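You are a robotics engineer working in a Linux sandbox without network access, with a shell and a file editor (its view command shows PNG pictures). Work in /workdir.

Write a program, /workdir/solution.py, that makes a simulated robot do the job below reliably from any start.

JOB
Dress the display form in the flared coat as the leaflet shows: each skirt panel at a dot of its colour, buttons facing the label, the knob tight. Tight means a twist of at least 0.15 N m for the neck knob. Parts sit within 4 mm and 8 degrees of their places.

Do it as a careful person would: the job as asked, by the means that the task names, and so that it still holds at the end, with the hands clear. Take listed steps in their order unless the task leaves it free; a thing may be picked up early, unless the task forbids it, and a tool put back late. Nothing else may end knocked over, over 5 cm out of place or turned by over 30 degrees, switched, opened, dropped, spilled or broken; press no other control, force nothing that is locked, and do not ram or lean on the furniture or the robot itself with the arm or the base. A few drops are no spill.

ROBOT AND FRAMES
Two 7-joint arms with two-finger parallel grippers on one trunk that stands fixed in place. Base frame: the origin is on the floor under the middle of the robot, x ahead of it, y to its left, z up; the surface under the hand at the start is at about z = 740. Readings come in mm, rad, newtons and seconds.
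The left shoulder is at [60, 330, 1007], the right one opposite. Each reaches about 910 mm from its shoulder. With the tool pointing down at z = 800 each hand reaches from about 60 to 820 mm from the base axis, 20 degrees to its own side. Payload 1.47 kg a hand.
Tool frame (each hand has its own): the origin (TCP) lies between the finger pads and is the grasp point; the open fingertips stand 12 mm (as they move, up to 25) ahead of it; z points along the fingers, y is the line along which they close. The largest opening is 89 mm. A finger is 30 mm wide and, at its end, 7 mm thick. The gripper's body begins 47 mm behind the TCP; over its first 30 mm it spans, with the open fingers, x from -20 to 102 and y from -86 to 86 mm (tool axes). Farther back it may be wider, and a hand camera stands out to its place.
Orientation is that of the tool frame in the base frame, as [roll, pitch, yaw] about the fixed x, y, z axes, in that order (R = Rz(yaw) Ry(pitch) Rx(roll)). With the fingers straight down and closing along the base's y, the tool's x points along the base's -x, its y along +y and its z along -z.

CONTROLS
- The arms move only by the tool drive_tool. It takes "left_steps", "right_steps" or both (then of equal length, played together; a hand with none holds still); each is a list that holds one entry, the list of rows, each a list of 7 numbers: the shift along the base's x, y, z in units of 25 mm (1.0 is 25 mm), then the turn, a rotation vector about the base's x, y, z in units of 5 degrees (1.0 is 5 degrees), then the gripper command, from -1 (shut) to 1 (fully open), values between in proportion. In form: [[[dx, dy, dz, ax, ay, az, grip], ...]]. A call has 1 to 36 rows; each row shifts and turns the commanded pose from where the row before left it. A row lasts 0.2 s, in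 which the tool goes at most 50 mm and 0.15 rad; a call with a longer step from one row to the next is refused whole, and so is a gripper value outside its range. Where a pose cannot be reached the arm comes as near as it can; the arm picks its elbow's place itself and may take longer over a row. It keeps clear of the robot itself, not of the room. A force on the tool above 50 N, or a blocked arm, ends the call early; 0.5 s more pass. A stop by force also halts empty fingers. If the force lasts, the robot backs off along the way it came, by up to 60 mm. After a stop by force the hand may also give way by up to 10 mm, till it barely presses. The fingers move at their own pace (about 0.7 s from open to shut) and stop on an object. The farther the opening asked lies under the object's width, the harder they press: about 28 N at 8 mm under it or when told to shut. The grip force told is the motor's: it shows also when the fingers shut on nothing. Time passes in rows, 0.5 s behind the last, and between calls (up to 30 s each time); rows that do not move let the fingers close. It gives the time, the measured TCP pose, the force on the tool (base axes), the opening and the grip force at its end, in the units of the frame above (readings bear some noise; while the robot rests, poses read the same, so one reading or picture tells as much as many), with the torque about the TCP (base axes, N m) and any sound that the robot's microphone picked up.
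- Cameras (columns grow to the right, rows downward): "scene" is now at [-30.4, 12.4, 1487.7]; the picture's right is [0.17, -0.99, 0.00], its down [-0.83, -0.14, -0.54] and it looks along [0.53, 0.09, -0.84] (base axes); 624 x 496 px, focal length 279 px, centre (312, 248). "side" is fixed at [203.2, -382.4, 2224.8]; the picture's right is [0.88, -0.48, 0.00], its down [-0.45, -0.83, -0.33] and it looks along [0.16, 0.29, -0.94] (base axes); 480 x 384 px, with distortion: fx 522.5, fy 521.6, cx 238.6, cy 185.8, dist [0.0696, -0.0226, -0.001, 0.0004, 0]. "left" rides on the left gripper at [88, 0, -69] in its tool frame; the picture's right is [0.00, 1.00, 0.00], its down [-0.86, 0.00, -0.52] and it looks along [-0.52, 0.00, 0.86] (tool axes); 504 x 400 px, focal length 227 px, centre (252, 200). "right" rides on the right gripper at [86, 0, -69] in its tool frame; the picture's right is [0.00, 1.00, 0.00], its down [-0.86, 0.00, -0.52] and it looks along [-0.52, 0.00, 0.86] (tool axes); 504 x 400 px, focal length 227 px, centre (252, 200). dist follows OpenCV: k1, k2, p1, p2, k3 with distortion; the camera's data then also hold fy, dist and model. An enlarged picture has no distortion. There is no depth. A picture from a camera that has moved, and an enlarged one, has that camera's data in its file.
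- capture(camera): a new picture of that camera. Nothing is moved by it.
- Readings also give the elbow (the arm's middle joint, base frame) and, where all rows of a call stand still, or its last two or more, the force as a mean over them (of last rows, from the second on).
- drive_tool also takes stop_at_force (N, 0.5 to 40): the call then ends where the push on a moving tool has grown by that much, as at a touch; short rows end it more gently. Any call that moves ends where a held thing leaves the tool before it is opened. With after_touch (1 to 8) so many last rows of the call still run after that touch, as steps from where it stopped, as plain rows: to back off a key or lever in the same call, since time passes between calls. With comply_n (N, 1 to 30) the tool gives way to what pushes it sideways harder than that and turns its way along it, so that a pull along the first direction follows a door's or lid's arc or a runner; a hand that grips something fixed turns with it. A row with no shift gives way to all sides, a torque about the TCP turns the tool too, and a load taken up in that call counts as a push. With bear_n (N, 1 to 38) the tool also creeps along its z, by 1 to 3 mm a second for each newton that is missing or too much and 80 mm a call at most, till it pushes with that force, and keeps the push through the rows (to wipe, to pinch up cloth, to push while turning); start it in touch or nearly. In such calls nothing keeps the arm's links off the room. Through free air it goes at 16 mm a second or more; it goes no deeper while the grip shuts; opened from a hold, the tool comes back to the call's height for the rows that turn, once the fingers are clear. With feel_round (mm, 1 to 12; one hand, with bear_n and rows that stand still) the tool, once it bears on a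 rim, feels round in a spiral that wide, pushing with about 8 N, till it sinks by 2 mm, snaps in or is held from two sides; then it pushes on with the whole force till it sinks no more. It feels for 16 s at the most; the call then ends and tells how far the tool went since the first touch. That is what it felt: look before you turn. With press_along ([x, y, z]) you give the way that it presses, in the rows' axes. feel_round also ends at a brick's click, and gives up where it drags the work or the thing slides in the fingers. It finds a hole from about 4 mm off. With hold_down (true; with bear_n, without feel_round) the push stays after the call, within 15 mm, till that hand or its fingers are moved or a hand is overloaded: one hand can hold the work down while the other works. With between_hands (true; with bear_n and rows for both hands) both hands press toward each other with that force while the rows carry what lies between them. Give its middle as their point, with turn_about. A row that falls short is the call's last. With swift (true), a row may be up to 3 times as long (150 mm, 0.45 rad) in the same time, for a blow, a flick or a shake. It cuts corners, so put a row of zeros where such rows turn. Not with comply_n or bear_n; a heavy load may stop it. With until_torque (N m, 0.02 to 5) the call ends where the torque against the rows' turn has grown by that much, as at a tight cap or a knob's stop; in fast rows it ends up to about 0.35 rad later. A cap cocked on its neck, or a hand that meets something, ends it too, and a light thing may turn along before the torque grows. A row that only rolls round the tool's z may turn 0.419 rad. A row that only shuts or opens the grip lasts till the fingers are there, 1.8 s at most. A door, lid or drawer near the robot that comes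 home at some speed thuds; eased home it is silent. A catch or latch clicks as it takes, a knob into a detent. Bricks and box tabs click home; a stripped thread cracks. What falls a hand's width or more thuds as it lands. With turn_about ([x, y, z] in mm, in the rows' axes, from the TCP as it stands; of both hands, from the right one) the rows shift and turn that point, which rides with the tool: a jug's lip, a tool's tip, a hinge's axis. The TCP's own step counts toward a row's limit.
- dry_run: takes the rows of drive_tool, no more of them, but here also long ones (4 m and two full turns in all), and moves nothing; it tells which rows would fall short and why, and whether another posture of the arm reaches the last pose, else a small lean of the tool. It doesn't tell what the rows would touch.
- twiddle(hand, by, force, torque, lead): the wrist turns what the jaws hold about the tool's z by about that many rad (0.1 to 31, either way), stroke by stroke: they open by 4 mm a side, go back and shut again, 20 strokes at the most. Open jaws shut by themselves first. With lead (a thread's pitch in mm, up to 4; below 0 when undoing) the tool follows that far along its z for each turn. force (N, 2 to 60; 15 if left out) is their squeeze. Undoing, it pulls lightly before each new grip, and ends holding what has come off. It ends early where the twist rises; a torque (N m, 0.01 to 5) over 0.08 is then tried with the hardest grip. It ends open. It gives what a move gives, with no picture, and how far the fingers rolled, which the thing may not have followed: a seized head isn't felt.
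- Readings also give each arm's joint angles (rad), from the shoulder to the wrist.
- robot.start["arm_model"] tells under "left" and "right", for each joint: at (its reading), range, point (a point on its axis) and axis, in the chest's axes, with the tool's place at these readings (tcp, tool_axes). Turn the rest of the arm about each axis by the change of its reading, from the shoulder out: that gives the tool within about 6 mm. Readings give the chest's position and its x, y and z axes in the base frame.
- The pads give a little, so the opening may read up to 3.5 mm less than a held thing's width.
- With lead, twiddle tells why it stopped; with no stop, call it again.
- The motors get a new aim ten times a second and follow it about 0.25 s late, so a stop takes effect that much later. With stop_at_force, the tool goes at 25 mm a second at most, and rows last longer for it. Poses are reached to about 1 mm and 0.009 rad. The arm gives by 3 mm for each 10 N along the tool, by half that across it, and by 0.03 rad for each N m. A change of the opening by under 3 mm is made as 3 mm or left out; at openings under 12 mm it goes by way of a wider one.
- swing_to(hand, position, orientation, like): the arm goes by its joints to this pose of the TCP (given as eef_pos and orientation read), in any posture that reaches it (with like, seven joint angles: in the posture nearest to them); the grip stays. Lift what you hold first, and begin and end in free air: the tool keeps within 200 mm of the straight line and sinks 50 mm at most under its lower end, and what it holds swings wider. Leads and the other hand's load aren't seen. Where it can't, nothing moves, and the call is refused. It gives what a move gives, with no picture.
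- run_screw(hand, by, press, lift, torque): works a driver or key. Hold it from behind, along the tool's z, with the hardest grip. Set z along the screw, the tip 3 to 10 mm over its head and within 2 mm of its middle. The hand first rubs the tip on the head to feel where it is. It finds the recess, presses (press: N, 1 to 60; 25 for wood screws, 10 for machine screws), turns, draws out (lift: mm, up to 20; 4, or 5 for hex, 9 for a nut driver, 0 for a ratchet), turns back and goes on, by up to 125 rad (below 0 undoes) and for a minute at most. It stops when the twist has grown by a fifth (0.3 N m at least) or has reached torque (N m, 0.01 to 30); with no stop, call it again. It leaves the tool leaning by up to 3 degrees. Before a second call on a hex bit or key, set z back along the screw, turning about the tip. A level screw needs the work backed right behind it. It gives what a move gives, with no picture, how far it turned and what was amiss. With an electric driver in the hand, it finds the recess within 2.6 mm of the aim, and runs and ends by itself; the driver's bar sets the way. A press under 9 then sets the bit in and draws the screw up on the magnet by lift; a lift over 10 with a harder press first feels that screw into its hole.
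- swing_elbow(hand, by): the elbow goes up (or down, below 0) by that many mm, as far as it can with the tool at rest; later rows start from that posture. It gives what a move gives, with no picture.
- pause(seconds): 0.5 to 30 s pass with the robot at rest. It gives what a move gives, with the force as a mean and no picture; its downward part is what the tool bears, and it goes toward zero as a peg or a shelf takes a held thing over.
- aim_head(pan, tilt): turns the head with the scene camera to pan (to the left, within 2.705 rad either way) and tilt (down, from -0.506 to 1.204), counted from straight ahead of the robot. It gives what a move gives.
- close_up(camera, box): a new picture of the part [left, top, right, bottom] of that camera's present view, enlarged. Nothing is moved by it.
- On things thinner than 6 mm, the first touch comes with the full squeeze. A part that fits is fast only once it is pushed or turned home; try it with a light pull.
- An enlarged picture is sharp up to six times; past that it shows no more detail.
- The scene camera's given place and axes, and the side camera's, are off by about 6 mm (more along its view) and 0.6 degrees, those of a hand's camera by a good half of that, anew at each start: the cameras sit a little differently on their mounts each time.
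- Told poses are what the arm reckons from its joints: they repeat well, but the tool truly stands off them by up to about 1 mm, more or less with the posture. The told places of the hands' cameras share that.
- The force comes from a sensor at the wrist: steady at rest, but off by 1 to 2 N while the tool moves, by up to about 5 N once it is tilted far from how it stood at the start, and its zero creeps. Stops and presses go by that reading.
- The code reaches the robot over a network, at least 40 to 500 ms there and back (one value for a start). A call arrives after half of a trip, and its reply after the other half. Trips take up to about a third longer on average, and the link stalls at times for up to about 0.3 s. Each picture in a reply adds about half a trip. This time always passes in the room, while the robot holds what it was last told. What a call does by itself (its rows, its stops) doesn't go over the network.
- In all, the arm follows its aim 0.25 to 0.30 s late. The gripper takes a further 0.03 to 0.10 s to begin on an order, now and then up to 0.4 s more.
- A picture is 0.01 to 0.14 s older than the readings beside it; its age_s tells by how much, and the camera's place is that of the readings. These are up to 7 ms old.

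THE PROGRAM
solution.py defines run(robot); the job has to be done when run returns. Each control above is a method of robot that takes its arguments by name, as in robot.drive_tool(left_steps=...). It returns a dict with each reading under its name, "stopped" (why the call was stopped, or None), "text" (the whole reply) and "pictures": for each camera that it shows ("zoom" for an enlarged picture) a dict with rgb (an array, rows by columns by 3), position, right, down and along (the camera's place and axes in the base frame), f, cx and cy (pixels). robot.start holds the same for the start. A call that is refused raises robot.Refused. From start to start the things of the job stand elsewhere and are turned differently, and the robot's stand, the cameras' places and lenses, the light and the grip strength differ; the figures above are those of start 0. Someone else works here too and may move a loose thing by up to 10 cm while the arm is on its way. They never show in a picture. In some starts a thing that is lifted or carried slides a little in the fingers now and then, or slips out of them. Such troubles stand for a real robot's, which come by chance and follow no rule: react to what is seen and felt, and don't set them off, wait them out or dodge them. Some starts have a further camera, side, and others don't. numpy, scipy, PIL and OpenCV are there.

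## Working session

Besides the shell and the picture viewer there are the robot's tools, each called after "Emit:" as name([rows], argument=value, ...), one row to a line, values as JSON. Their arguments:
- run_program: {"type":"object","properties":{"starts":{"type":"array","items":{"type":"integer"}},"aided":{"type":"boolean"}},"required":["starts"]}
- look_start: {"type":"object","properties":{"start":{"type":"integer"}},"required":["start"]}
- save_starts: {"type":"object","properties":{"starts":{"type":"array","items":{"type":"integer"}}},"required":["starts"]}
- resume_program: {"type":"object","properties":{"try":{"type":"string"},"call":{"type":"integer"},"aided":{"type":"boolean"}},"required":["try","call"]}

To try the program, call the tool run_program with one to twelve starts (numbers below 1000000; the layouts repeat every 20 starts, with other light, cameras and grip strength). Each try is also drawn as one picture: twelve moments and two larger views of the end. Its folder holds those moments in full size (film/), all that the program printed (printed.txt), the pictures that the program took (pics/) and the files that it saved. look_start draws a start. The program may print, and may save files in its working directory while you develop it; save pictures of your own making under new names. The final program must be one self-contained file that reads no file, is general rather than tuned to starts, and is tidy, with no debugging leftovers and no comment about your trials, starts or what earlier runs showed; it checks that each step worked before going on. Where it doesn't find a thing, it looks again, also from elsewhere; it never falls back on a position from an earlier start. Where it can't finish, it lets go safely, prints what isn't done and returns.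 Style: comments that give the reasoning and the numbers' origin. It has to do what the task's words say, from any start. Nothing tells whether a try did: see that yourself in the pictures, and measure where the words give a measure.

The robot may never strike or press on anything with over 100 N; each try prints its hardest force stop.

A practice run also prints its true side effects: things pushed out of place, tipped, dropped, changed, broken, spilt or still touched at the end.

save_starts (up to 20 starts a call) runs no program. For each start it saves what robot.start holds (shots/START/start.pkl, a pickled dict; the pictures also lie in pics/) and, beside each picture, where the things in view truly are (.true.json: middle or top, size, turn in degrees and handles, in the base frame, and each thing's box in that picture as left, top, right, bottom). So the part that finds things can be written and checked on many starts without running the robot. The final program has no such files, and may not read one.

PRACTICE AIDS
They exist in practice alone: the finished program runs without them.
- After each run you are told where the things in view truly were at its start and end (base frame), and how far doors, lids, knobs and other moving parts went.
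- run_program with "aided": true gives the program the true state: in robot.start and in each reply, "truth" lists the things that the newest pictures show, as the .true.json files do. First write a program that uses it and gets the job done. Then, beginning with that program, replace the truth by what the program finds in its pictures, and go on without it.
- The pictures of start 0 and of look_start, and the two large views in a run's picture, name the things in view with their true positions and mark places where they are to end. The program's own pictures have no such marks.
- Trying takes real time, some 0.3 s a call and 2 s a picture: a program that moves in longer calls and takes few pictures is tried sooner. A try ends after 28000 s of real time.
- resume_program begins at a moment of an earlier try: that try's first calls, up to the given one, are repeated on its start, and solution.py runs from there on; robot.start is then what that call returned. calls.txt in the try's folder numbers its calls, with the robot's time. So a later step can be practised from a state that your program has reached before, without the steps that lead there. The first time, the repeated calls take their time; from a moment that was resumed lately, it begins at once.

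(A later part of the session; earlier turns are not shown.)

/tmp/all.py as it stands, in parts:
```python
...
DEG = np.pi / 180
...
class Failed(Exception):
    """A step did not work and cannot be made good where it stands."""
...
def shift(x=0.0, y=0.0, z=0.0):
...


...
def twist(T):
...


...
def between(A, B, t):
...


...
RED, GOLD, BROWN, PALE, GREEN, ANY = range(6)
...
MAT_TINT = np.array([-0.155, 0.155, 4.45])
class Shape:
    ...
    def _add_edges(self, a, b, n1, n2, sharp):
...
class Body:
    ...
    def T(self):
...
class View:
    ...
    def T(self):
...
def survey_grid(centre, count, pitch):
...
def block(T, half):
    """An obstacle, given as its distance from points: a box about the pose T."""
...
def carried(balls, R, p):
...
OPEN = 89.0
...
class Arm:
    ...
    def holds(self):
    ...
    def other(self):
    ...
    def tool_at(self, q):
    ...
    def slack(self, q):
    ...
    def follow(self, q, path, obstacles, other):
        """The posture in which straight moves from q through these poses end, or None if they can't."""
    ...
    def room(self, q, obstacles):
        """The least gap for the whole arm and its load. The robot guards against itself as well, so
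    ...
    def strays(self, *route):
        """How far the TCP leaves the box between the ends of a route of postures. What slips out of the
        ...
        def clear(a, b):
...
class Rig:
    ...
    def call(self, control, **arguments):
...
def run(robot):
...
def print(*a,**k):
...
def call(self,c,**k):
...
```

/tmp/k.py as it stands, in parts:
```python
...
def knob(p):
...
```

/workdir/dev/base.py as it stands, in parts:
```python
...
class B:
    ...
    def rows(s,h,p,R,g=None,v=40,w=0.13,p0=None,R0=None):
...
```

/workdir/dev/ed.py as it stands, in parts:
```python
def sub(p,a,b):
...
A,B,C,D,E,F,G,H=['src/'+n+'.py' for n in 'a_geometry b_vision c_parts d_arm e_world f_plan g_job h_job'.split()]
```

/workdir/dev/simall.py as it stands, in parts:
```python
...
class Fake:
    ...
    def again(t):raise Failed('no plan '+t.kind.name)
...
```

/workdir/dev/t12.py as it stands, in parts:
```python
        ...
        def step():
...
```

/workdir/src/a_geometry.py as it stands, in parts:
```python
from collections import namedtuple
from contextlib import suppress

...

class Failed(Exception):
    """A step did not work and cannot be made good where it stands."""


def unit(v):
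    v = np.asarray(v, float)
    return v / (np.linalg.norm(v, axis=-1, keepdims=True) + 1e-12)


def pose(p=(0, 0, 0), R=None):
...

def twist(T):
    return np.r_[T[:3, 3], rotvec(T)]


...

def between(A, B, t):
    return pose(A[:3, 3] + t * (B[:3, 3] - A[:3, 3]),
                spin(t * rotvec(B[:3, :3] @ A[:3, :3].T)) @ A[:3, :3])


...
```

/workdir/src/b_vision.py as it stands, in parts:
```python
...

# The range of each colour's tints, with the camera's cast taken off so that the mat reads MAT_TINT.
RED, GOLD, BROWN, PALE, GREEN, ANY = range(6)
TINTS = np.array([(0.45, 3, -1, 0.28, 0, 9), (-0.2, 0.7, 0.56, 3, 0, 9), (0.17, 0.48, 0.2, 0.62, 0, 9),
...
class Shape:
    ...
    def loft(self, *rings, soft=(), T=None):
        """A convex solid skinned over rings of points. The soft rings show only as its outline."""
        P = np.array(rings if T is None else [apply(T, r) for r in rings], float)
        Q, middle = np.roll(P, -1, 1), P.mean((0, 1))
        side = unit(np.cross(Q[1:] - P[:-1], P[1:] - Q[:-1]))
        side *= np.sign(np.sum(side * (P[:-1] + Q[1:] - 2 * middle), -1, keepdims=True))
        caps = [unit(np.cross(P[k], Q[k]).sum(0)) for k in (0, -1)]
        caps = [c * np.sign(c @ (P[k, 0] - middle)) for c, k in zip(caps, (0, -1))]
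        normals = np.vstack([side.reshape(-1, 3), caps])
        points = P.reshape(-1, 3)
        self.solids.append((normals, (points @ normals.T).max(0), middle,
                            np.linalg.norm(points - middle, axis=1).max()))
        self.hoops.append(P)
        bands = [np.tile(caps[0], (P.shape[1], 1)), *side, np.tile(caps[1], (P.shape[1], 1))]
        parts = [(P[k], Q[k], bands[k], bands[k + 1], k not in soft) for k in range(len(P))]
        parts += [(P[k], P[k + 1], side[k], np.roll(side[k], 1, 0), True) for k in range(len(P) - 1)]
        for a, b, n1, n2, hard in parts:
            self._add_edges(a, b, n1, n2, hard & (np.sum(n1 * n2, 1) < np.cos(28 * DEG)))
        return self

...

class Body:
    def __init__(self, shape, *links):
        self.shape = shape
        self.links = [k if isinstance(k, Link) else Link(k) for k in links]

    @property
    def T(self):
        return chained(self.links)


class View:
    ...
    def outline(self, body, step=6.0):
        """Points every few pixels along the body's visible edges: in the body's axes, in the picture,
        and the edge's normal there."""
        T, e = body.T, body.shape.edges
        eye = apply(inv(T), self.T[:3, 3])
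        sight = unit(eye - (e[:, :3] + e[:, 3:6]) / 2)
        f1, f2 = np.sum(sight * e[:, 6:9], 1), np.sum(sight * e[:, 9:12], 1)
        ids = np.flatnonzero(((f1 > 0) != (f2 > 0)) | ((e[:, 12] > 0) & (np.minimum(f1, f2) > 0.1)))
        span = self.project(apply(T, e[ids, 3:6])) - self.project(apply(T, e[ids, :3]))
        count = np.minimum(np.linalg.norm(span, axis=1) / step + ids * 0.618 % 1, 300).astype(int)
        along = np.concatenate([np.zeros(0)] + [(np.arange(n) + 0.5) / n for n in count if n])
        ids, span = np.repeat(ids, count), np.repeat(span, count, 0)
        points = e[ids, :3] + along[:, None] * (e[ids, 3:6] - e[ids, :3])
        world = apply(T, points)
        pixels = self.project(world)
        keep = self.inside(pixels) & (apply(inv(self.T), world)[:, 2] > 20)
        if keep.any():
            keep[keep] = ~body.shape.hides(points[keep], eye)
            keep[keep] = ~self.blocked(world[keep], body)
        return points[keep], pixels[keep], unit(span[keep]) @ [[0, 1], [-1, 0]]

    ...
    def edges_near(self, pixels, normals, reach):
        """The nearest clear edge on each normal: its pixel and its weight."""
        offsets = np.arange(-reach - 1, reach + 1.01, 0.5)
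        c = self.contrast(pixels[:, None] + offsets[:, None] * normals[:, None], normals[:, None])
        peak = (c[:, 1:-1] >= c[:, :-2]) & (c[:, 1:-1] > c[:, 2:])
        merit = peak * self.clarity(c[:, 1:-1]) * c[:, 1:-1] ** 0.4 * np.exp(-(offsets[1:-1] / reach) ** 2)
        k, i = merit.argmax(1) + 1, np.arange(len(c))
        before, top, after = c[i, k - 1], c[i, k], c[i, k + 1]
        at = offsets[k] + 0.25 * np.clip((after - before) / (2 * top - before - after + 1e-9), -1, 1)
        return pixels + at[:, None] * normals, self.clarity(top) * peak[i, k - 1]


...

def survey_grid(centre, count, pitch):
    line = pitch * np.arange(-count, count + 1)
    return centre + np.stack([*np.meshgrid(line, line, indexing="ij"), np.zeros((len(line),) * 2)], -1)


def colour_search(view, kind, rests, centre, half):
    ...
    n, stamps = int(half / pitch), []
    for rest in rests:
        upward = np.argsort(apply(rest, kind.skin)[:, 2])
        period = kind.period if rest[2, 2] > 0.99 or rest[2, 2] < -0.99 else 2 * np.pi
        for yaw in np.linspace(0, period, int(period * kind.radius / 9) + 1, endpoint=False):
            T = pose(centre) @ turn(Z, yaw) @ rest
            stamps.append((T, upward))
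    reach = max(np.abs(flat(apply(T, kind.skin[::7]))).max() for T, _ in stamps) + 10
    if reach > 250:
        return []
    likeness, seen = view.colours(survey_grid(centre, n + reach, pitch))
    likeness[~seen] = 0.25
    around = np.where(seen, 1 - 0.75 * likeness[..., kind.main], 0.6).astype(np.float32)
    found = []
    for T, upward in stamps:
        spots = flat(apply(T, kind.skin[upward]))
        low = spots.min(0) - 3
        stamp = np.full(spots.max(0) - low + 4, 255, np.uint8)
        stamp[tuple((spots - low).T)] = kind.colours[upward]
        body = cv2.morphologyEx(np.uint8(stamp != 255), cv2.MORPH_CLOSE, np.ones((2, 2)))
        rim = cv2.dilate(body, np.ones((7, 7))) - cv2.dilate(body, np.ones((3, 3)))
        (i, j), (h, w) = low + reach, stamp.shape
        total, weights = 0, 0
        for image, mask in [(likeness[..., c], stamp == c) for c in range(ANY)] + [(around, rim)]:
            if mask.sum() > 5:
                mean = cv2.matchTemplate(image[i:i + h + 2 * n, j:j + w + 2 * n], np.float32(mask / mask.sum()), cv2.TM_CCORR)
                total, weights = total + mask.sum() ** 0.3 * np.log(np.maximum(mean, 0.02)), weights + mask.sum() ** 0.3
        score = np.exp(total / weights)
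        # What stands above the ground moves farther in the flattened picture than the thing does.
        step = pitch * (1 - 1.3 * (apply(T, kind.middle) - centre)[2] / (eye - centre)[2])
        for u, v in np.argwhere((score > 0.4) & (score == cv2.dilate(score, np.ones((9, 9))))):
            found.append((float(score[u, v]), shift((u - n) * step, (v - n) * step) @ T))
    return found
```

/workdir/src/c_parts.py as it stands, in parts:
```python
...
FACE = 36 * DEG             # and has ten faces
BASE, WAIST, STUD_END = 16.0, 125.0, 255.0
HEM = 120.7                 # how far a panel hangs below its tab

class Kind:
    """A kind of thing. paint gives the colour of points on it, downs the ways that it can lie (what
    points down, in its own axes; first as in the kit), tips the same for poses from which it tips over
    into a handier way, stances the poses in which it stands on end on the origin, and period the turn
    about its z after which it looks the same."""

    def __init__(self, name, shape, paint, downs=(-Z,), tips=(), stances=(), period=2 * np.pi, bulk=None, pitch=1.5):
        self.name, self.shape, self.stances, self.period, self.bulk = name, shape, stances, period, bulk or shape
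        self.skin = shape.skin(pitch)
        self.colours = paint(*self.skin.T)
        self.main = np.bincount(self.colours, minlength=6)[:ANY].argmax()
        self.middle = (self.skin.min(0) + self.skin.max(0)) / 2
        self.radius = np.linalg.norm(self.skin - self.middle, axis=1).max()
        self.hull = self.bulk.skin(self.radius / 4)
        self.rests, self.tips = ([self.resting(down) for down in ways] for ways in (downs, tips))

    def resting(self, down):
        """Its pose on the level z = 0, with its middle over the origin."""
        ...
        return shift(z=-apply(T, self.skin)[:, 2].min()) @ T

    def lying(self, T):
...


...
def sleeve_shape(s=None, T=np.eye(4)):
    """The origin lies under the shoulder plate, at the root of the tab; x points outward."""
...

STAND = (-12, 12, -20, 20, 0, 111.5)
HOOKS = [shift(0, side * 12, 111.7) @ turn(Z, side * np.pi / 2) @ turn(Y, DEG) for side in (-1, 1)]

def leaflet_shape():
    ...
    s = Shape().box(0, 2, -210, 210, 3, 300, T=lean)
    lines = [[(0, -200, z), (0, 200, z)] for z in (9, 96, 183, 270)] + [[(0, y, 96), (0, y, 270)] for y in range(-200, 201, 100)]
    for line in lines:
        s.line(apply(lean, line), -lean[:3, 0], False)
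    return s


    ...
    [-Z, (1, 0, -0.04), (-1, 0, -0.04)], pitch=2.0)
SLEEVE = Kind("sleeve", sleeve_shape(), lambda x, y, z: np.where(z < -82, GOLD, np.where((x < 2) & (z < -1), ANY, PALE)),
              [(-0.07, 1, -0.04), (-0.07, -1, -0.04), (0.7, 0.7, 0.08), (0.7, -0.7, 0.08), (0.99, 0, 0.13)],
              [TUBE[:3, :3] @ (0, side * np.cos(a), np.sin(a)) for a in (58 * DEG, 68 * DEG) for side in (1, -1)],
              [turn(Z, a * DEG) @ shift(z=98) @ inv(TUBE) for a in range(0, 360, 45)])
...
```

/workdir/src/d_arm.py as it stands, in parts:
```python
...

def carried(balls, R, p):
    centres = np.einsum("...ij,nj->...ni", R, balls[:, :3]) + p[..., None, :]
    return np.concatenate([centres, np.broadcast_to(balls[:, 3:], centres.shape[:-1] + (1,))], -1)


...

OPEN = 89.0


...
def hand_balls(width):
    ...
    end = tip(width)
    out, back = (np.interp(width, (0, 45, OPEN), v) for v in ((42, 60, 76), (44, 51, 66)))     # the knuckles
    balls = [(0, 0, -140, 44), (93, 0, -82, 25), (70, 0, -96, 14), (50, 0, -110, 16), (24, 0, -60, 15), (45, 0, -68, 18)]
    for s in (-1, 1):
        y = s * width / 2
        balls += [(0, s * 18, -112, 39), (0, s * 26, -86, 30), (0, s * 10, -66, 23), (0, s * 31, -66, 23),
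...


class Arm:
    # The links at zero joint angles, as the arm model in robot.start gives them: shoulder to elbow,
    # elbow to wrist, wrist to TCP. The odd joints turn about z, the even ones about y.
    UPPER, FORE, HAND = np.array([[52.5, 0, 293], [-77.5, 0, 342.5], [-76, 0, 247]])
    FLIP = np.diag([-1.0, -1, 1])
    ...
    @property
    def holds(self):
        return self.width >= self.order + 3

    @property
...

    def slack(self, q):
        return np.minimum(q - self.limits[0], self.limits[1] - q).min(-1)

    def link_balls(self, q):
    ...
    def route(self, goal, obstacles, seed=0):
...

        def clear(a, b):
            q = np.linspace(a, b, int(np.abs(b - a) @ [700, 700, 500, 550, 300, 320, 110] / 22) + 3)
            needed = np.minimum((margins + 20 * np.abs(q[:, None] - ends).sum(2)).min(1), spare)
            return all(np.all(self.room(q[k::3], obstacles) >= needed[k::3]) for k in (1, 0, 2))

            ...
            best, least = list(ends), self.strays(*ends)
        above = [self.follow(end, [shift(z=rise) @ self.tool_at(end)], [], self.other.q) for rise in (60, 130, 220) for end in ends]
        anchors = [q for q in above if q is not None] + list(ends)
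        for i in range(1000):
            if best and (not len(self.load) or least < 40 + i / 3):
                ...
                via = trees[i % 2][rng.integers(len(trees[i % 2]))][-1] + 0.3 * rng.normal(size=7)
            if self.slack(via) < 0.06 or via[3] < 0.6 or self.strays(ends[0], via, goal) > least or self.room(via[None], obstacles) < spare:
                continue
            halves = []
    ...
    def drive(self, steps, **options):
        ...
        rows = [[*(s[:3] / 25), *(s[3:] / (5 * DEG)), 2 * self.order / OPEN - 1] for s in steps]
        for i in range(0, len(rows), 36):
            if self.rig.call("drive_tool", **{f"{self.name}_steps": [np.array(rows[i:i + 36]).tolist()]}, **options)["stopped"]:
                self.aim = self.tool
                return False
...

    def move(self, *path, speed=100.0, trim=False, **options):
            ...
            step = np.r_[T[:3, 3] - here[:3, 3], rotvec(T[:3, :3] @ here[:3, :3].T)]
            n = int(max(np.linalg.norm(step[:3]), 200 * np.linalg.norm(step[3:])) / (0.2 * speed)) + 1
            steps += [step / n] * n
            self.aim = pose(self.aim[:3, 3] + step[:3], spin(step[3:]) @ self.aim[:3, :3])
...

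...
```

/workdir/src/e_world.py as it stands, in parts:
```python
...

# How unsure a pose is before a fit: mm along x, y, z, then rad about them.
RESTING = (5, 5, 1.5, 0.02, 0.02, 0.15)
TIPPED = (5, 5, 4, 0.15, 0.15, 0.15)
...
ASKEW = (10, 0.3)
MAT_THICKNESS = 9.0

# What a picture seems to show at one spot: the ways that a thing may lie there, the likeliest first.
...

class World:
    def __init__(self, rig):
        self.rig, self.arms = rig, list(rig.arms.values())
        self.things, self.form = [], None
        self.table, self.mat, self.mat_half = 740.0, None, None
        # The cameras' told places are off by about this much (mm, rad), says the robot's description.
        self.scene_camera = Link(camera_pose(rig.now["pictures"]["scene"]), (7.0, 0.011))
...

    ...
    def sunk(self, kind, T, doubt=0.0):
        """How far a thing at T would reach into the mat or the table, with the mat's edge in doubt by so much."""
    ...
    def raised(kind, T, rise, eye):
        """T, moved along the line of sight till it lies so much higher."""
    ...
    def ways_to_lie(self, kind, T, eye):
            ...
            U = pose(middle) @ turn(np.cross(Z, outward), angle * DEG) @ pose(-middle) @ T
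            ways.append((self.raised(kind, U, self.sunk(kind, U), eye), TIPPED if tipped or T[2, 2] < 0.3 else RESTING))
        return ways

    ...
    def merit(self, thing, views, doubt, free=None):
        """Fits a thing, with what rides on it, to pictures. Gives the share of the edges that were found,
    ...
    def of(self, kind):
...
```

View /workdir/runs/036_start155/film.png

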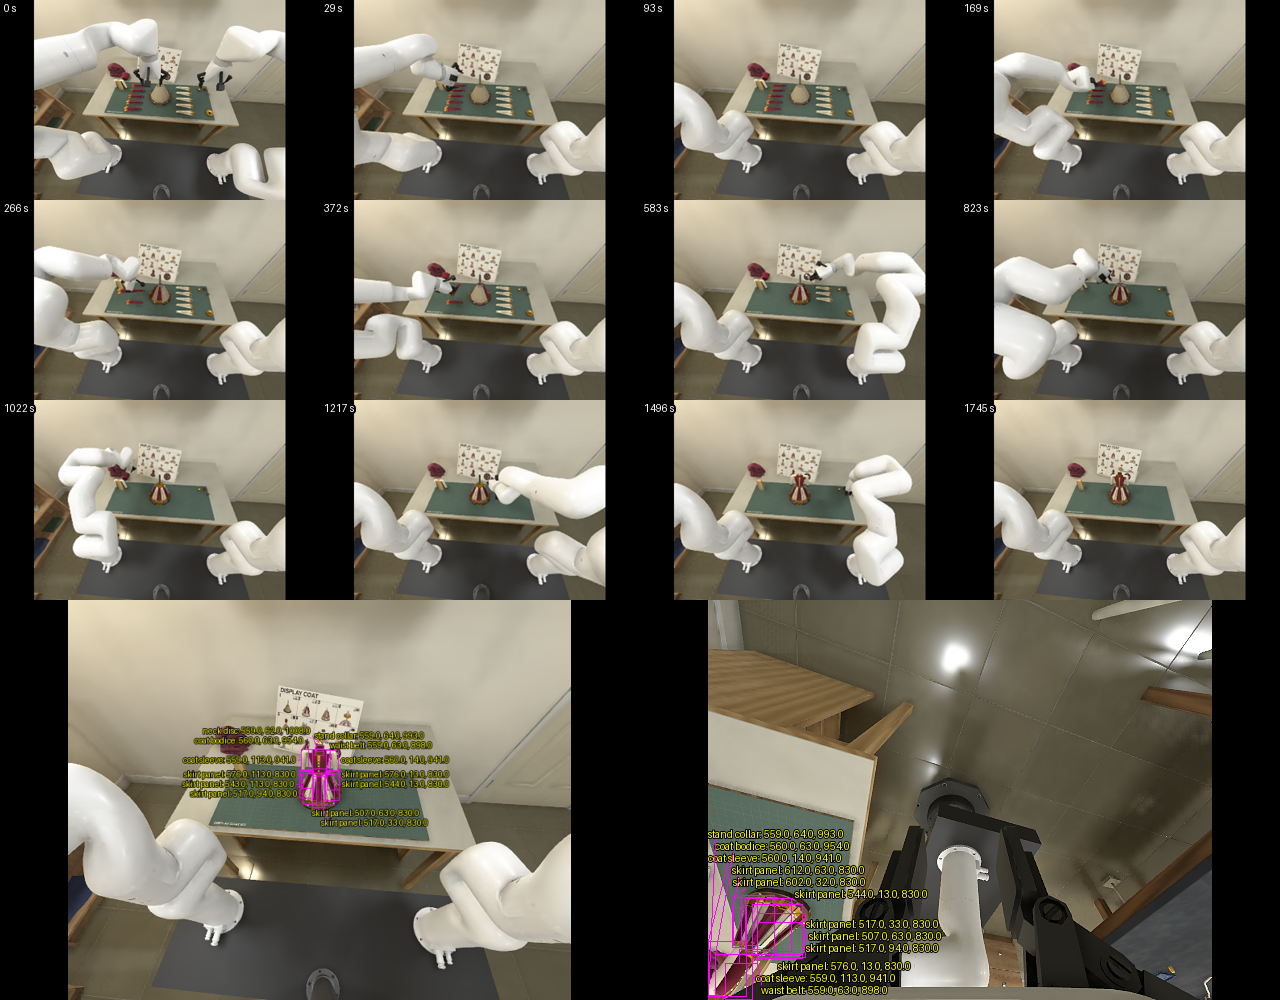

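```bash
cd /workdir; ls runs/036_start155 | head -20; grep -n "" runs/036_start155/trace.txt | sed -n '/\[44[0-9] /,/\[56[0-9] /p' | cut -c1-200 | head -90
```

```text
calls.txt
ck0075.pkl
ck0102.pkl
ck0128.pkl
ck0177.pkl
ck0197.pkl
ck0211.pkl
ck0261.pkl
ck0286.pkl
ck0317.pkl
ck0341.pkl
ck0387.pkl
ck0400.pkl
ck0444.pkl
ck0451.pkl
ck0456.pkl
ck0466.pkl
ck0473.pkl
ck0491.pkl
ck0519.pkl
178:[440 956s] refit belt 0.92 2 moved [-0.1  0.  -0.   0.   0.3  0. ]
179:[440 956s]   sight [ 0.1  0.1  0.1 -0.1  0.1 -0.3] F [ 0.3 -0.1  2.5] w 58.0
180:[444 961s] refit belt 0.92 2 moved [-0.3  0.1  0.2  0.1 -0.1 -0.1]
181:[444 961s] INSPECT belt True [ 0.   0.1  0.1  0.  -0.  -0.1] form [558.8  63.5 765. ] -179.6
182:[444 961s] checkpoint  1081
183:[451 976s] refit bodice 0.76 2 moved [  0.2  -0.8  -0.   -0.4   0.3 180. ]
184:[451 976s] take bodice left False cost 0.2 grip [42] w 88.8 F [-0.4 -0.3 -0.4]
185:Looking again: the bodice has gone astray.
186:[451 976s] ASTRAY bodice [792. 436. 768.] None
187:[451 976s] checkpoint  1094
188:[456] second look bodice 1.0 [791. 436. 768.] [-0.94  0.35  0.04] -> (array([792., 436., 767.]), array([-0.94,  0.34,  0.04])) [np.float64(0.98)] 6
189:[456 988s] FOUND bodice [792. 436. 767.] up [-0.94  0.34  0.04]
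190:[456 988s] checkpoint  1104
191:[459 1022s] refit bodice 0.98 2 moved [-0.4 -0.1 -0.2  0.1  0.1  0.1]
192:[462 1032s] take bodice left True cost 0.2 grip [48] w 78.5 F [-0.3  0.2 -0.2]
193:[464 1034s] refit bodice 0.94 1 moved [-0.  -0.2 -0.2 -0.4  0.8 -0.3]
194:Trying again: the left arm's swing ended early: stopped (left hand): the held thing left the tool; the commanded pose is now the measured one.
195:Looking again: the bodice has gone astray.
196:[466 1069s] ASTRAY bodice [599. 244. 927.] left
197:[466 1069s] checkpoint  1250
198:[473] second look bodice 0.96 [498. 391. 777.] [-0.95  0.3   0.05] -> (array([497., 392., 776.]), array([-0.94,  0.34,  0.04])) [np.float64(0.99)] 8
199:[473 1078s] FOUND bodice [497. 392. 776.] up [-0.94  0.34  0.04]
200:[473 1078s] checkpoint  1262
201:[476 1111s] refit bodice 0.97 2 moved [-0.1  0.1 -0.1 -0.1 -0.1  0. ]
202:[479 1118s] take bodice left True cost 0.0 grip [48] w 78.5 F [ 0.7  0.1 -0.2]
203:[482 1121s] refit bodice 0.87 2 moved [ 0.   0.   0.8 -0.2  0.7 -0. ]
204:   carried: strays(direct) 40 dq 2.6
205:[487 1162s] refit bodice 0.96 1 moved [ 0.8  0.   0.   0.  -0.6 -0. ]
206:[489]    stopped: row 6 (left hand): the force on the tool changed by as much as w [ 0.4 -0.8  0.3]
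207:[491 1171s] LAID bodice [ 428. -125.  776.] None
208:[491 1171s] checkpoint  1413
209:[500 1190s] refit bodice 0.97 2 moved [-0.5 -9.1 -0.2  0.6 -0.2 18.7]
210:[500 1190s] take bodice right False cost 0.2 grip [28] w 37.5 F [0.4 0.5 0.7]
211:[504 1196s] refit bodice 0.99 2 moved [ 0.5 -0.  -0.2 -0.1  0.   1.4]
212:[507 1204s] take bodice right True cost 0.5 grip [28] w 22.0 F [0.5 0.6 0.7]
213:[510 1206s] refit bodice 0.94 2 moved [-0.1 -0.3 -0.5 -0.3  0.3 -0.3]
214:   carried: strays(direct) 267 dq 10.6
215:[515 1219s] refit bodice 0.88 1 moved [ 0.5  0.   0.   0.1 -0.  -0.1]
216:[517]    stopped: row 6 (right hand): the force on the tool changed by as much as  [0.6 0.3 0.2]
217:[519 1227s] LAID bodice [ 429. -125.  799.] None
218:[519 1227s] checkpoint  1459
219:[529 1244s] refit bodice 0.01 1 moved [-0.9  2.4  0.   2.5  1.1 -2.4]
220:[529 1244s] refit bodice 0.01 2 moved [-0.9  2.4  0.   2.5  1.1 -2.4]
221:Looking again: the bodice has gone astray.
222:[529 1244s] ASTRAY bodice [ 429. -125.  799.] None
223:[529 1244s] checkpoint  1471
224:[540] second look bodice 0.9 [ 489. -142.  799.] [-0.  0.  1.] -> (array([ 489., -143.,  799.]), array([-0., -0.,  1.])) [np.float64(0.93)] 9
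225:[540 1266s] FOUND bodice [ 489. -143.  799.] up [-0. -0.  1.]
226:[540 1266s] checkpoint  1488
227:[547 1279s] refit bodice 0.92 2 moved [ 0.4 -0.5  0.4 -0.  -0.1 -0. ]
228:[550 1286s] take bodice left True cost 0.0 grip [21] w 22.0 F [ 0.9 -0.3  0.6]
229:[553 1289s] refit bodice 0.91 2 moved [-0.2  0.9 -0.4  0.4 -0.   0.3]
230:   carried: strays(direct) 7 dq 4.5
231:[557 1296s] refit bodice 0.96 2 moved [-1.2 -0.4 -0.4 -0.2  0.7  4.5]
232:[557 1296s]   sight [ -1.4  -0.6 141.5  -0.2   0.7   4.8] F [ 1.  -0.2 -0.1] w 22.0
233:[560 1300s] refit bodice 0.96 2 moved [ 0.2  0.   0.2  0.  -0.1  0. ]
```

```bash
cd /workdir && grep -n "" runs/036_start147/trace.txt | sed -n '/\[59[0-9] /,$p' | cut -c1-200 | head -50; sed -n '595,603p' runs/036_start147/calls.txt | cut -c1-250
```

```text
249:[595 1108s] refit knob 0.86 2 moved [-1.8  0.4  0.4  0.5 -0.1 -7.6]
250:[598 1114s] take knob right True cost 0.0 grip [0] w 26.0 F [ 0.  -0.6  0.4]
251:[599]    stopped: row 10 (right hand): the held thing left the tool; the commanded [-0.4 -0.8 -0.2]
252:Looking again: the knob has gone astray.
253:[599 1117s] ASTRAY knob [ 531. -339.  807.] right
254:[599 1117s] checkpoint  1318
255:[604] second look knob 0.94 [ 531. -335.  763.] [0.01 0.   1.  ] -> (array([ 531., -335.,  763.]), array([0.01, 0.  , 1.  ])) [np.float64(0.93)] 5
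256:[604 1124s] FOUND knob [ 531. -335.  763.] up [0.01 0.   1.  ]
257:[604 1124s] checkpoint  1324
258:[608 1131s] refit knob 0.89 2 moved [ 0.  -0.5 -0.8  0.2 -0.5 -5.9]
259:[611 1137s] take knob right True cost 0.0 grip [0] w 26.0 F [ 0.3  0.  -0.1]
260:[614 1140s] refit knob 0.89 2 moved [-0.4 -0.2 -0.7 -0.2  0.   0. ]
261:   carried: strays(direct) 36 dq 2.8
262:[618 1145s] refit knob 0.85 2 moved [-0.2  0.  -0.1  0.   0.2  0.2]
263:[618 1145s]   sight [ 0.3 -0.8 30.3 -0.2  0.2 -0. ] F [ 0.  -0.5 -1.1] w 26.0
264:[621 1149s] refit knob 0.88 2 moved [-0.3  0.  -0.3  0.  -0.  -0.1]
265:[621 1149s]   sight [-0.1 -0.1 12.3  0.2 -0.1 -0. ] F [ 0.  -0.2 -1.1] w 26.0
266:[622]    stopped: row 8 (right hand): the force on the tool changed by as much as  [-0.1 -0.6 -0.2]
267:[624 1152s] refit knob 0.81 2 moved [-0.2 -0.  -0.1 -0.4 -0.1 -0.3]
268:[624 1152s]   sight [-0.4 -0.   5.8 -0.3 -0.3 -0.3] F [-0.1 -0.6 -0.2] w 26.0
269:[625] twiddle 31 18.675 7 None [459.9, 59.5, 1042.3]
270:[627 1215s] refit knob 0.85 2 moved [ 0.1  0.2  0.3  0.4  0.7 -0.1]
271:[627 1215s] INSPECT knob True [ 0.1  0.4  2.6  0.1  0.4 -0.4] form [460.   59.2 765.4] 179.8
272:[629] twiddle 31 18.85 7 None [460.4, 59.6, 1039.1]
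273:[631 1288s] refit knob 0.85 2 moved [-0.3 -0.2  0.3 -0.1  0.  -0.2]
274:[631 1288s] INSPECT knob True [ 0.2  0.1 -0.2  0.   0.4 -0. ] form [460.   59.2 765.4] 179.8
275:[633] twiddle 31 1.012 2 the twist at the wrist rose to the torque asked for [460.1, 59.2, 1038.9]
276:[635 1314s] refit knob 0.9 2 moved [-0.6 -0.1  0.7  0.1 -0.5  0.4]
277:[635 1314s] INSPECT knob True [-0.1 -0.1 -0.4  0.1 -0.1  0.1] form [460.   59.1 765.5] 179.8
278:[639 1318s] refit knob 0.89 2 moved [-0.1  0.  -0.   0.1 -0.2  0.6]
279:[639 1318s] INSPECT knob True [ 0.  -0.2 -0.3  0.1 -0.2  0.1] form [460.   59.1 765.4] 179.8
280:[639 1318s] checkpoint  1636
281:[653 1344s]   review collar 0.16 [-0.5  0.4  0.2  0.2  0.3  0. ] 3
282:[653 1344s]   review neck disc 0.13 [ 0.5  0.1 -0.1  0.5  0.2  0. ] 3
283:[653 1344s]   review sleeve 0.51 [ 0.5 -0.3  1.9  0.2  2.  -0.2] 2
284:[653 1344s]   review sleeve 0.66 [1.3 0.1 2.3 0.  2.2 0.1] 2
285:[653 1344s]   review knob 0.1 [ 0.1  0.  -0.4 -0.3 -0.1 -0. ] 3
286:[653 1344s] checkpoint review 1662
287:The form is dressed and the knob is tight.
595 1108.2 s close_up
596 1110.3 s drive_tool
597 1112.6 s drive_tool
598 1114.2 s drive_tool
599 1117.2 s drive_tool
600 1118.3 s drive_tool
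601 1120.8 s swing_to
602 1121.0 s close_up
603 1124.0 s swing_to
```

```bash
cd /workdir && cp -r src src_bak_c11 && awk 'length>120{print FILENAME":"FNR": "length}' src/*.py; python3 -m pyflakes --version; python3 -m pycodestyle --version; cat dev/ed.py; cat dev/shadow.py | head -40
```

```text
src/b_vision.py:397: 126
src/c_parts.py:110: 129
src/c_parts.py:145: 121
src/d_arm.py:73: 121
src/d_arm.py:298: 132
src/d_arm.py:310: 140
src/d_arm.py:364: 128
src/e_world.py:151: 121
src/e_world.py:334: 128
src/e_world.py:338: 123
src/e_world.py:353: 124
src/e_world.py:475: 123
src/e_world.py:519: 121
src/f_plan.py:49: 122
src/f_plan.py:65: 122
src/f_plan.py:68: 125
src/f_plan.py:82: 125
src/h_job.py:68: 134
src/h_job.py:118: 121
src/h_job.py:126: 123
def sub(p,a,b):
    p='/workdir/'+p;s=open(p).read();assert s.count(a)==1,(p,s.count(a),a);open(p,'w').write(s.replace(a,b))
def cut(p,a,b,new):
    p='/workdir/'+p;s=open(p).read();i=s.index(a);j=s.index(b,i) if b else len(s);open(p,'w').write(s[:i]+new+s[j:])
A,B,C,D,E,F,G,H=['src/'+n+'.py' for n in 'a_geometry b_vision c_parts d_arm e_world f_plan g_job h_job'.split()]
import ast,glob,builtins
src=''.join(open(f).read()+'\n\n' for f in sorted(glob.glob('/workdir/src/*.py')))
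import symtable
top=symtable.symtable(src,'s','exec');G={s.get_name() for s in top.get_symbols() if s.is_assigned() or s.is_imported()}
def walk(t,path):
    for c in t.get_children():
        if c.get_type()=='function':
            sh=[s.get_name() for s in c.get_symbols() if s.is_local() and s.get_name() in G]
            un=[s.get_name() for s in c.get_symbols() if s.is_global() and s.get_name() not in G and not hasattr(builtins,s.get_name())]
            if sh or un:print(path+c.get_name(),'shadows',sh,'undefined',un)
        walk(c,path+c.get_name()+'.')
walk(top,'')
python3.13: No module named pyflakes
python3.13: No module named pycodestyle
```

```bash
cd /workdir && cat > /tmp/e1.py <<'EOF'
exec(open('/workdir/dev/ed.py').read())
# ---- header
sub(A,'''from collections import namedtuple
''','''"""Dresses the display form in the flared coat, in the leaflet's order: five red panels, five cream
panels, belt, bodice, two sleeves, collar, neck disc and knob.

The cameras give no depth, so each thing is found by its colours and then measured by laying the edges of
its known shape over the pictures. The form, seen from several sides, also shows how the cameras really
sit on their mounts. For each part a planner picks an arm, a grip and postures that serve both where it
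lies and where it goes; if there are none, the form is turned or the part is laid down another way. Over
its seat, the part and the form are measured in the same pictures. The part is then lowered by feel, let
go, and measured once more. What has slipped or been moved is looked for and taken again.
"""
from collections import namedtuple
''')
sub(A,'''class Failed(Exception):
    """A step did not work and cannot be made good where it stands."""


def unit''','''class Failed(Exception):
    """A step did not work and cannot be made good where it stands."""


# ---------------------------------------------------------------------------------------------
# Poses
# ---------------------------------------------------------------------------------------------

def unit''')
sub(A,'''def twist(T):
''','''def twist(T):
    """A pose as six numbers: its shift and its rotation vector."""
''')
sub(A,'''def between(A, B, t):
''','''def between(A, B, t):
    """The pose at the share t of the straight way from A to B."""
''')
# ---- vision
sub(B,'''# The range of each colour's tints, with the camera's cast taken off so that the mat reads MAT_TINT.
''','''# The lowest and highest of each colour's three tints, read off pictures of the parts in light and shade.
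# The camera's cast is taken off first, so that the green mat always reads MAT_TINT.
''')
sub(B,'''            self._add_edges(a, b, n1, n2, hard & (np.sum(n1 * n2, 1) < np.cos(28 * DEG)))
''','''            # The cone's faces meet at 33 degrees and show as edges; the facets of round things meet at less.
            self._add_edges(a, b, n1, n2, hard & (np.sum(n1 * n2, 1) < np.cos(28 * DEG)))
''')
sub(B,'''class Body:
    def __init__''','''class Body:
    """A shape at the end of a chain of poses."""

    def __init__''')
sub(B,'''        count = np.minimum(np.linalg.norm(span, axis=1) / step + ids * 0.618 % 1, 300).astype(int)
''','''        # Multiples of the golden ratio share the points out evenly among edges shorter than a step.
        count = np.minimum(np.linalg.norm(span, axis=1) / step + ids * 0.618 % 1, 300).astype(int)
''')
sub(B,'''        k, i = merit.argmax(1) + 1, np.arange(len(c))
''','''        k, i = merit.argmax(1) + 1, np.arange(len(c))
        # A parabola through the peak and its neighbours gives the edge to a fraction of a pixel.
''')
sub(B,'''def survey_grid(centre, count, pitch):
''','''def survey_grid(centre, count, pitch):
    """A level square of points, count steps to each side of centre."""
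''')
sub(B,'''    if reach > 250:
        return []
''','''    if reach > 250:     # the spot is seen at so flat an angle that the likeness would be drawn out too far
        return []
''')
sub(B,'''        total, weights = 0, 0
        for image, mask in [(likeness[..., c], stamp == c) for c in range(ANY)] + [(around, rim)]:
            if mask.sum() > 5:
                mean = cv2.matchTemplate(image[i:i + h + 2 * n, j:j + w + 2 * n], np.float32(mask / mask.sum()), cv2.TM_CCORR)
                total, weights = total + mask.sum() ** 0.3 * np.log(np.maximum(mean, 0.02)), weights + mask.sum() ** 0.3
''','''        # The score is a geometric mean, so each of its colours has to be there, and no more of it round it.
        total, weights = 0, 0
        for image, mask in [(likeness[..., c], stamp == c) for c in range(ANY)] + [(around, rim)]:
            if mask.sum() > 5:
                window, weight = image[i:i + h + 2 * n, j:j + w + 2 * n], mask.sum() ** 0.3
                mean = cv2.matchTemplate(window, np.float32(mask / mask.sum()), cv2.TM_CCORR)
                total, weights = total + weight * np.log(np.maximum(mean, 0.02)), weights + weight
''')
# ---- parts
sub(C,'''BASE, WAIST, STUD_END = 16.0, 125.0, 255.0
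''','''# The form's origin lies on top of its round base. The base's thickness, and the heights of the cone's top
# with its ten pins and of the end of the threaded stud on the post:
BASE, WAIST, STUD_END = 16.0, 125.0, 255.0
''')
sub(C,'''    into a handier way, stances the poses in which it stands on end on the origin, and period the turn
    about its z after which it looks the same."""
''','''    into a handier way, stances the poses in which it stands on end on the origin, period the turn about
    its z after which it looks the same (0 if it is round), and bulk the solid that the arms keep clear of."""
''')
sub(C,'''STAND = (-12, 12, -20, 20, 0, 111.5)
''','''# The sleeves come hanging on either side of a wooden block.
STAND = (-12, 12, -20, 20, 0, 111.5)
''')
sub(C,'''    lines = [[(0, -200, z), (0, 200, z)] for z in (9, 96, 183, 270)] + [[(0, y, 96), (0, y, 270)] for y in range(-200, 201, 100)]
    for line in lines:
''','''    rows = [[(0, -200, z), (0, 200, z)] for z in (9, 96, 183, 270)]
    for line in rows + [[(0, y, 96), (0, y, 270)] for y in range(-200, 201, 100)]:
''')
sub(C,'''SLEEVE = Kind("sleeve", sleeve_shape(), lambda x, y, z: np.where(z < -82, GOLD, np.where((x < 2) & (z < -1), ANY, PALE)),
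''','''SLEEVE = Kind("sleeve", sleeve_shape(),
              lambda x, y, z: np.where(z < -82, GOLD, np.where((x < 2) & (z < -1), ANY, PALE)),
''')
# ---- arms
sub(D,'''    out, back = (np.interp(width, (0, 45, OPEN), v) for v in ((42, 60, 76), (44, 51, 66)))     # the knuckles
    balls = [(0, 0, -140, 44), (93, 0, -82, 25), (70, 0, -96, 14), (50, 0, -110, 16), (24, 0, -60, 15), (45, 0, -68, 18)]
''','''    out, back = (np.interp(width, (0, 45, OPEN), v) for v in ((42, 60, 76), (44, 51, 66)))     # the knuckles
    balls = [(0, 0, -140, 44), (93, 0, -82, 25), (70, 0, -96, 14), (50, 0, -110, 16), (24, 0, -60, 15),
             (45, 0, -68, 18)]
''')
sub(D,'''OPEN = 89.0
''','''OPEN = 89.0     # the gripper's largest opening
''')
sub(D,'''def carried(balls, R, p):
''','''def carried(balls, R, p):
    """The balls, turned and shifted by each of these rotations and shifts."""
''')
sub(D,'''    def holds(self):
''','''    def holds(self):
        """Grips are asked for 9 mm under a thing's width, so empty fingers close farther than this."""
''')
sub(D,'''    def slack(self, q):
''','''    def slack(self, q):
        """How far the joint that is nearest to a limit is from it."""
''')
sub(D,'''        def clear(a, b):
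            q = np.linspace''','''        def clear(a, b):
            # Each joint's lever on the hand (mm) sets the steps, so that no point moves over 22 mm in one.
            q = np.linspace''')
sub(D,'''        above = [self.follow(end, [shift(z=rise) @ self.tool_at(end)], [], self.other.q) for rise in (60, 130, 220) for end in ends]
''','''        above = [self.follow(end, [shift(z=rise) @ self.tool_at(end)], [], self.other.q)
                 for rise in (60, 130, 220) for end in ends]
''')
sub(D,'''            if self.slack(via) < 0.06 or via[3] < 0.6 or self.strays(ends[0], via, goal) > least or self.room(via[None], obstacles) < spare:
''','''            if (self.slack(via) < 0.06 or via[3] < 0.6 or self.strays(ends[0], via, goal) > least
                    or self.room(via[None], obstacles) < spare):
''')
sub(D,'''        for i in range(0, len(rows), 36):
            if self.rig.call("drive_tool", **{f"{self.name}_steps": [np.array(rows[i:i + 36]).tolist()]}, **options)["stopped"]:
''','''        for i in range(0, len(rows), 36):       # the most that one call takes
            batch = {f"{self.name}_steps": [np.array(rows[i:i + 36]).tolist()]}
            if self.rig.call("drive_tool", **batch, **options)["stopped"]:
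''')
sub(D,'''            n = int(max(np.linalg.norm(step[:3]), 200 * np.linalg.norm(step[3:])) / (0.2 * speed)) + 1
''','''            # A row lasts 0.2 s. A turn counts as the way of a point 200 mm off, which keeps it under the rows' limit.
            n = int(max(np.linalg.norm(step[:3]), 200 * np.linalg.norm(step[3:])) / (0.2 * speed)) + 1
''')
sub(D,'''class Arm:
    # The links''','''class Arm:
    """One arm. The robot does not keep it clear of the room, so its postures are chosen here."""

    # The links''')
# ---- world
sub(E,'''# How unsure a pose is before a fit: mm along x, y, z, then rad about them.
''','''# How unsure a pose is before a fit: mm along x, y, z, then rad about them (or one figure for each three).
''')
sub(E,'''MAT_THICKNESS = 9.0
''','''MAT_THICKNESS = 9.0     # from the heights of things on it and beside it
''')
sub(E,'''class World:
    def __init__''','''class World:
    """What is known of the table, and the looking by which it becomes known."""

    def __init__''')
sub(E,'''        self.table, self.mat, self.mat_half = 740.0, None, None
''','''        self.table = 740.0      # as the robot's description gives it, till the form has been measured
        self.mat, self.mat_half = None, None
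''')
sub(E,'''            ways.append((self.raised(kind, U, self.sunk(kind, U), eye), TIPPED if tipped or T[2, 2] < 0.3 else RESTING))
''','''            sigma = TIPPED if tipped or T[2, 2] < 0.3 else RESTING
            ways.append((self.raised(kind, U, self.sunk(kind, U), eye), sigma))
''') if 0 else None
import subprocess
print(subprocess.run("cd /workdir; awk 'length>120{print FILENAME\":\"FNR\": \"$0}' src/*.py",shell=True,capture_output=True,text=True).stdout)
EOF
python3 /tmp/e1.py
```

```text
src/e_world.py:154:                 C = pose(eye, axes(-direction, np.cross(Z + 1e-3 * X, direction))) @ turn(Z, roll * DEG) @ turn(X, -0.15)
src/e_world.py:337:                 seen = [s for view, centres in pictures for s in self.sightings(kind, view, centres, half, missing.count(kind))]
src/e_world.py:341:                     if near is None and sighting.merit > 0.74 and kind.lying(thing.T) is kind.rests[0] and kind in missing:
src/e_world.py:356:             look([(self.photo(None, centres, 170), centres) for centres in (tiles[[0, 1, 4, 5]], tiles[[2, 3, 6, 7]])], 160)
src/e_world.py:478:             values = np.concatenate([tint[seen] @ weights for tint, seen in (v.surface(self.form, points) for v in views)])
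src/e_world.py:522:         self.clutter.append(Shape().loft(rectangle(-8, 260, -half, half, 0), rectangle(150, 260, -half, half, 260), T=T))
src/f_plan.py:49:              for a in range(0, 360, 45) for lean in (0, 20, -20, -40) + ((-60, -75, -90, 40, 60) if a % 180 == 0 else ())]
src/f_plan.py:65:             grips += [pinch(apply(TUBE, (0, 0, -35)) - 7.5 * out, out, way * axis, way * lean * DEG, 20.3, 8, 2 - way / 2)
src/f_plan.py:68:                 grips += [pinch(apply(TUBE, (0, 0, -62)) - 7 * out, out, way * axis, lean * DEG, 19.5, 8, 3 + abs(lean) / 40)
src/f_plan.py:82:            for side, width, extra in ((Y, 7, 0), (-Y, 7, 0), (X, 12, 0.3), (-X, 12, 0.3)) for lean in (0, 25, -25, 45, -65)],
src/h_job.py:68:                 options.append((np.minimum(now, 10).sum() + 0.3 * np.minimum(then, 10).sum() + 0.3 * abs(angle) + 4 * (k > 0), angle))
src/h_job.py:118:                          for order in (targets, targets[::-1])), key=lambda pair: sum(p.cost if p else 50 for p in pair))
src/h_job.py:126:             other = self.relay(planner, loose[0][0].thing, targets, lambda stops: planner.transfer(loose[0], stops, grips))
```

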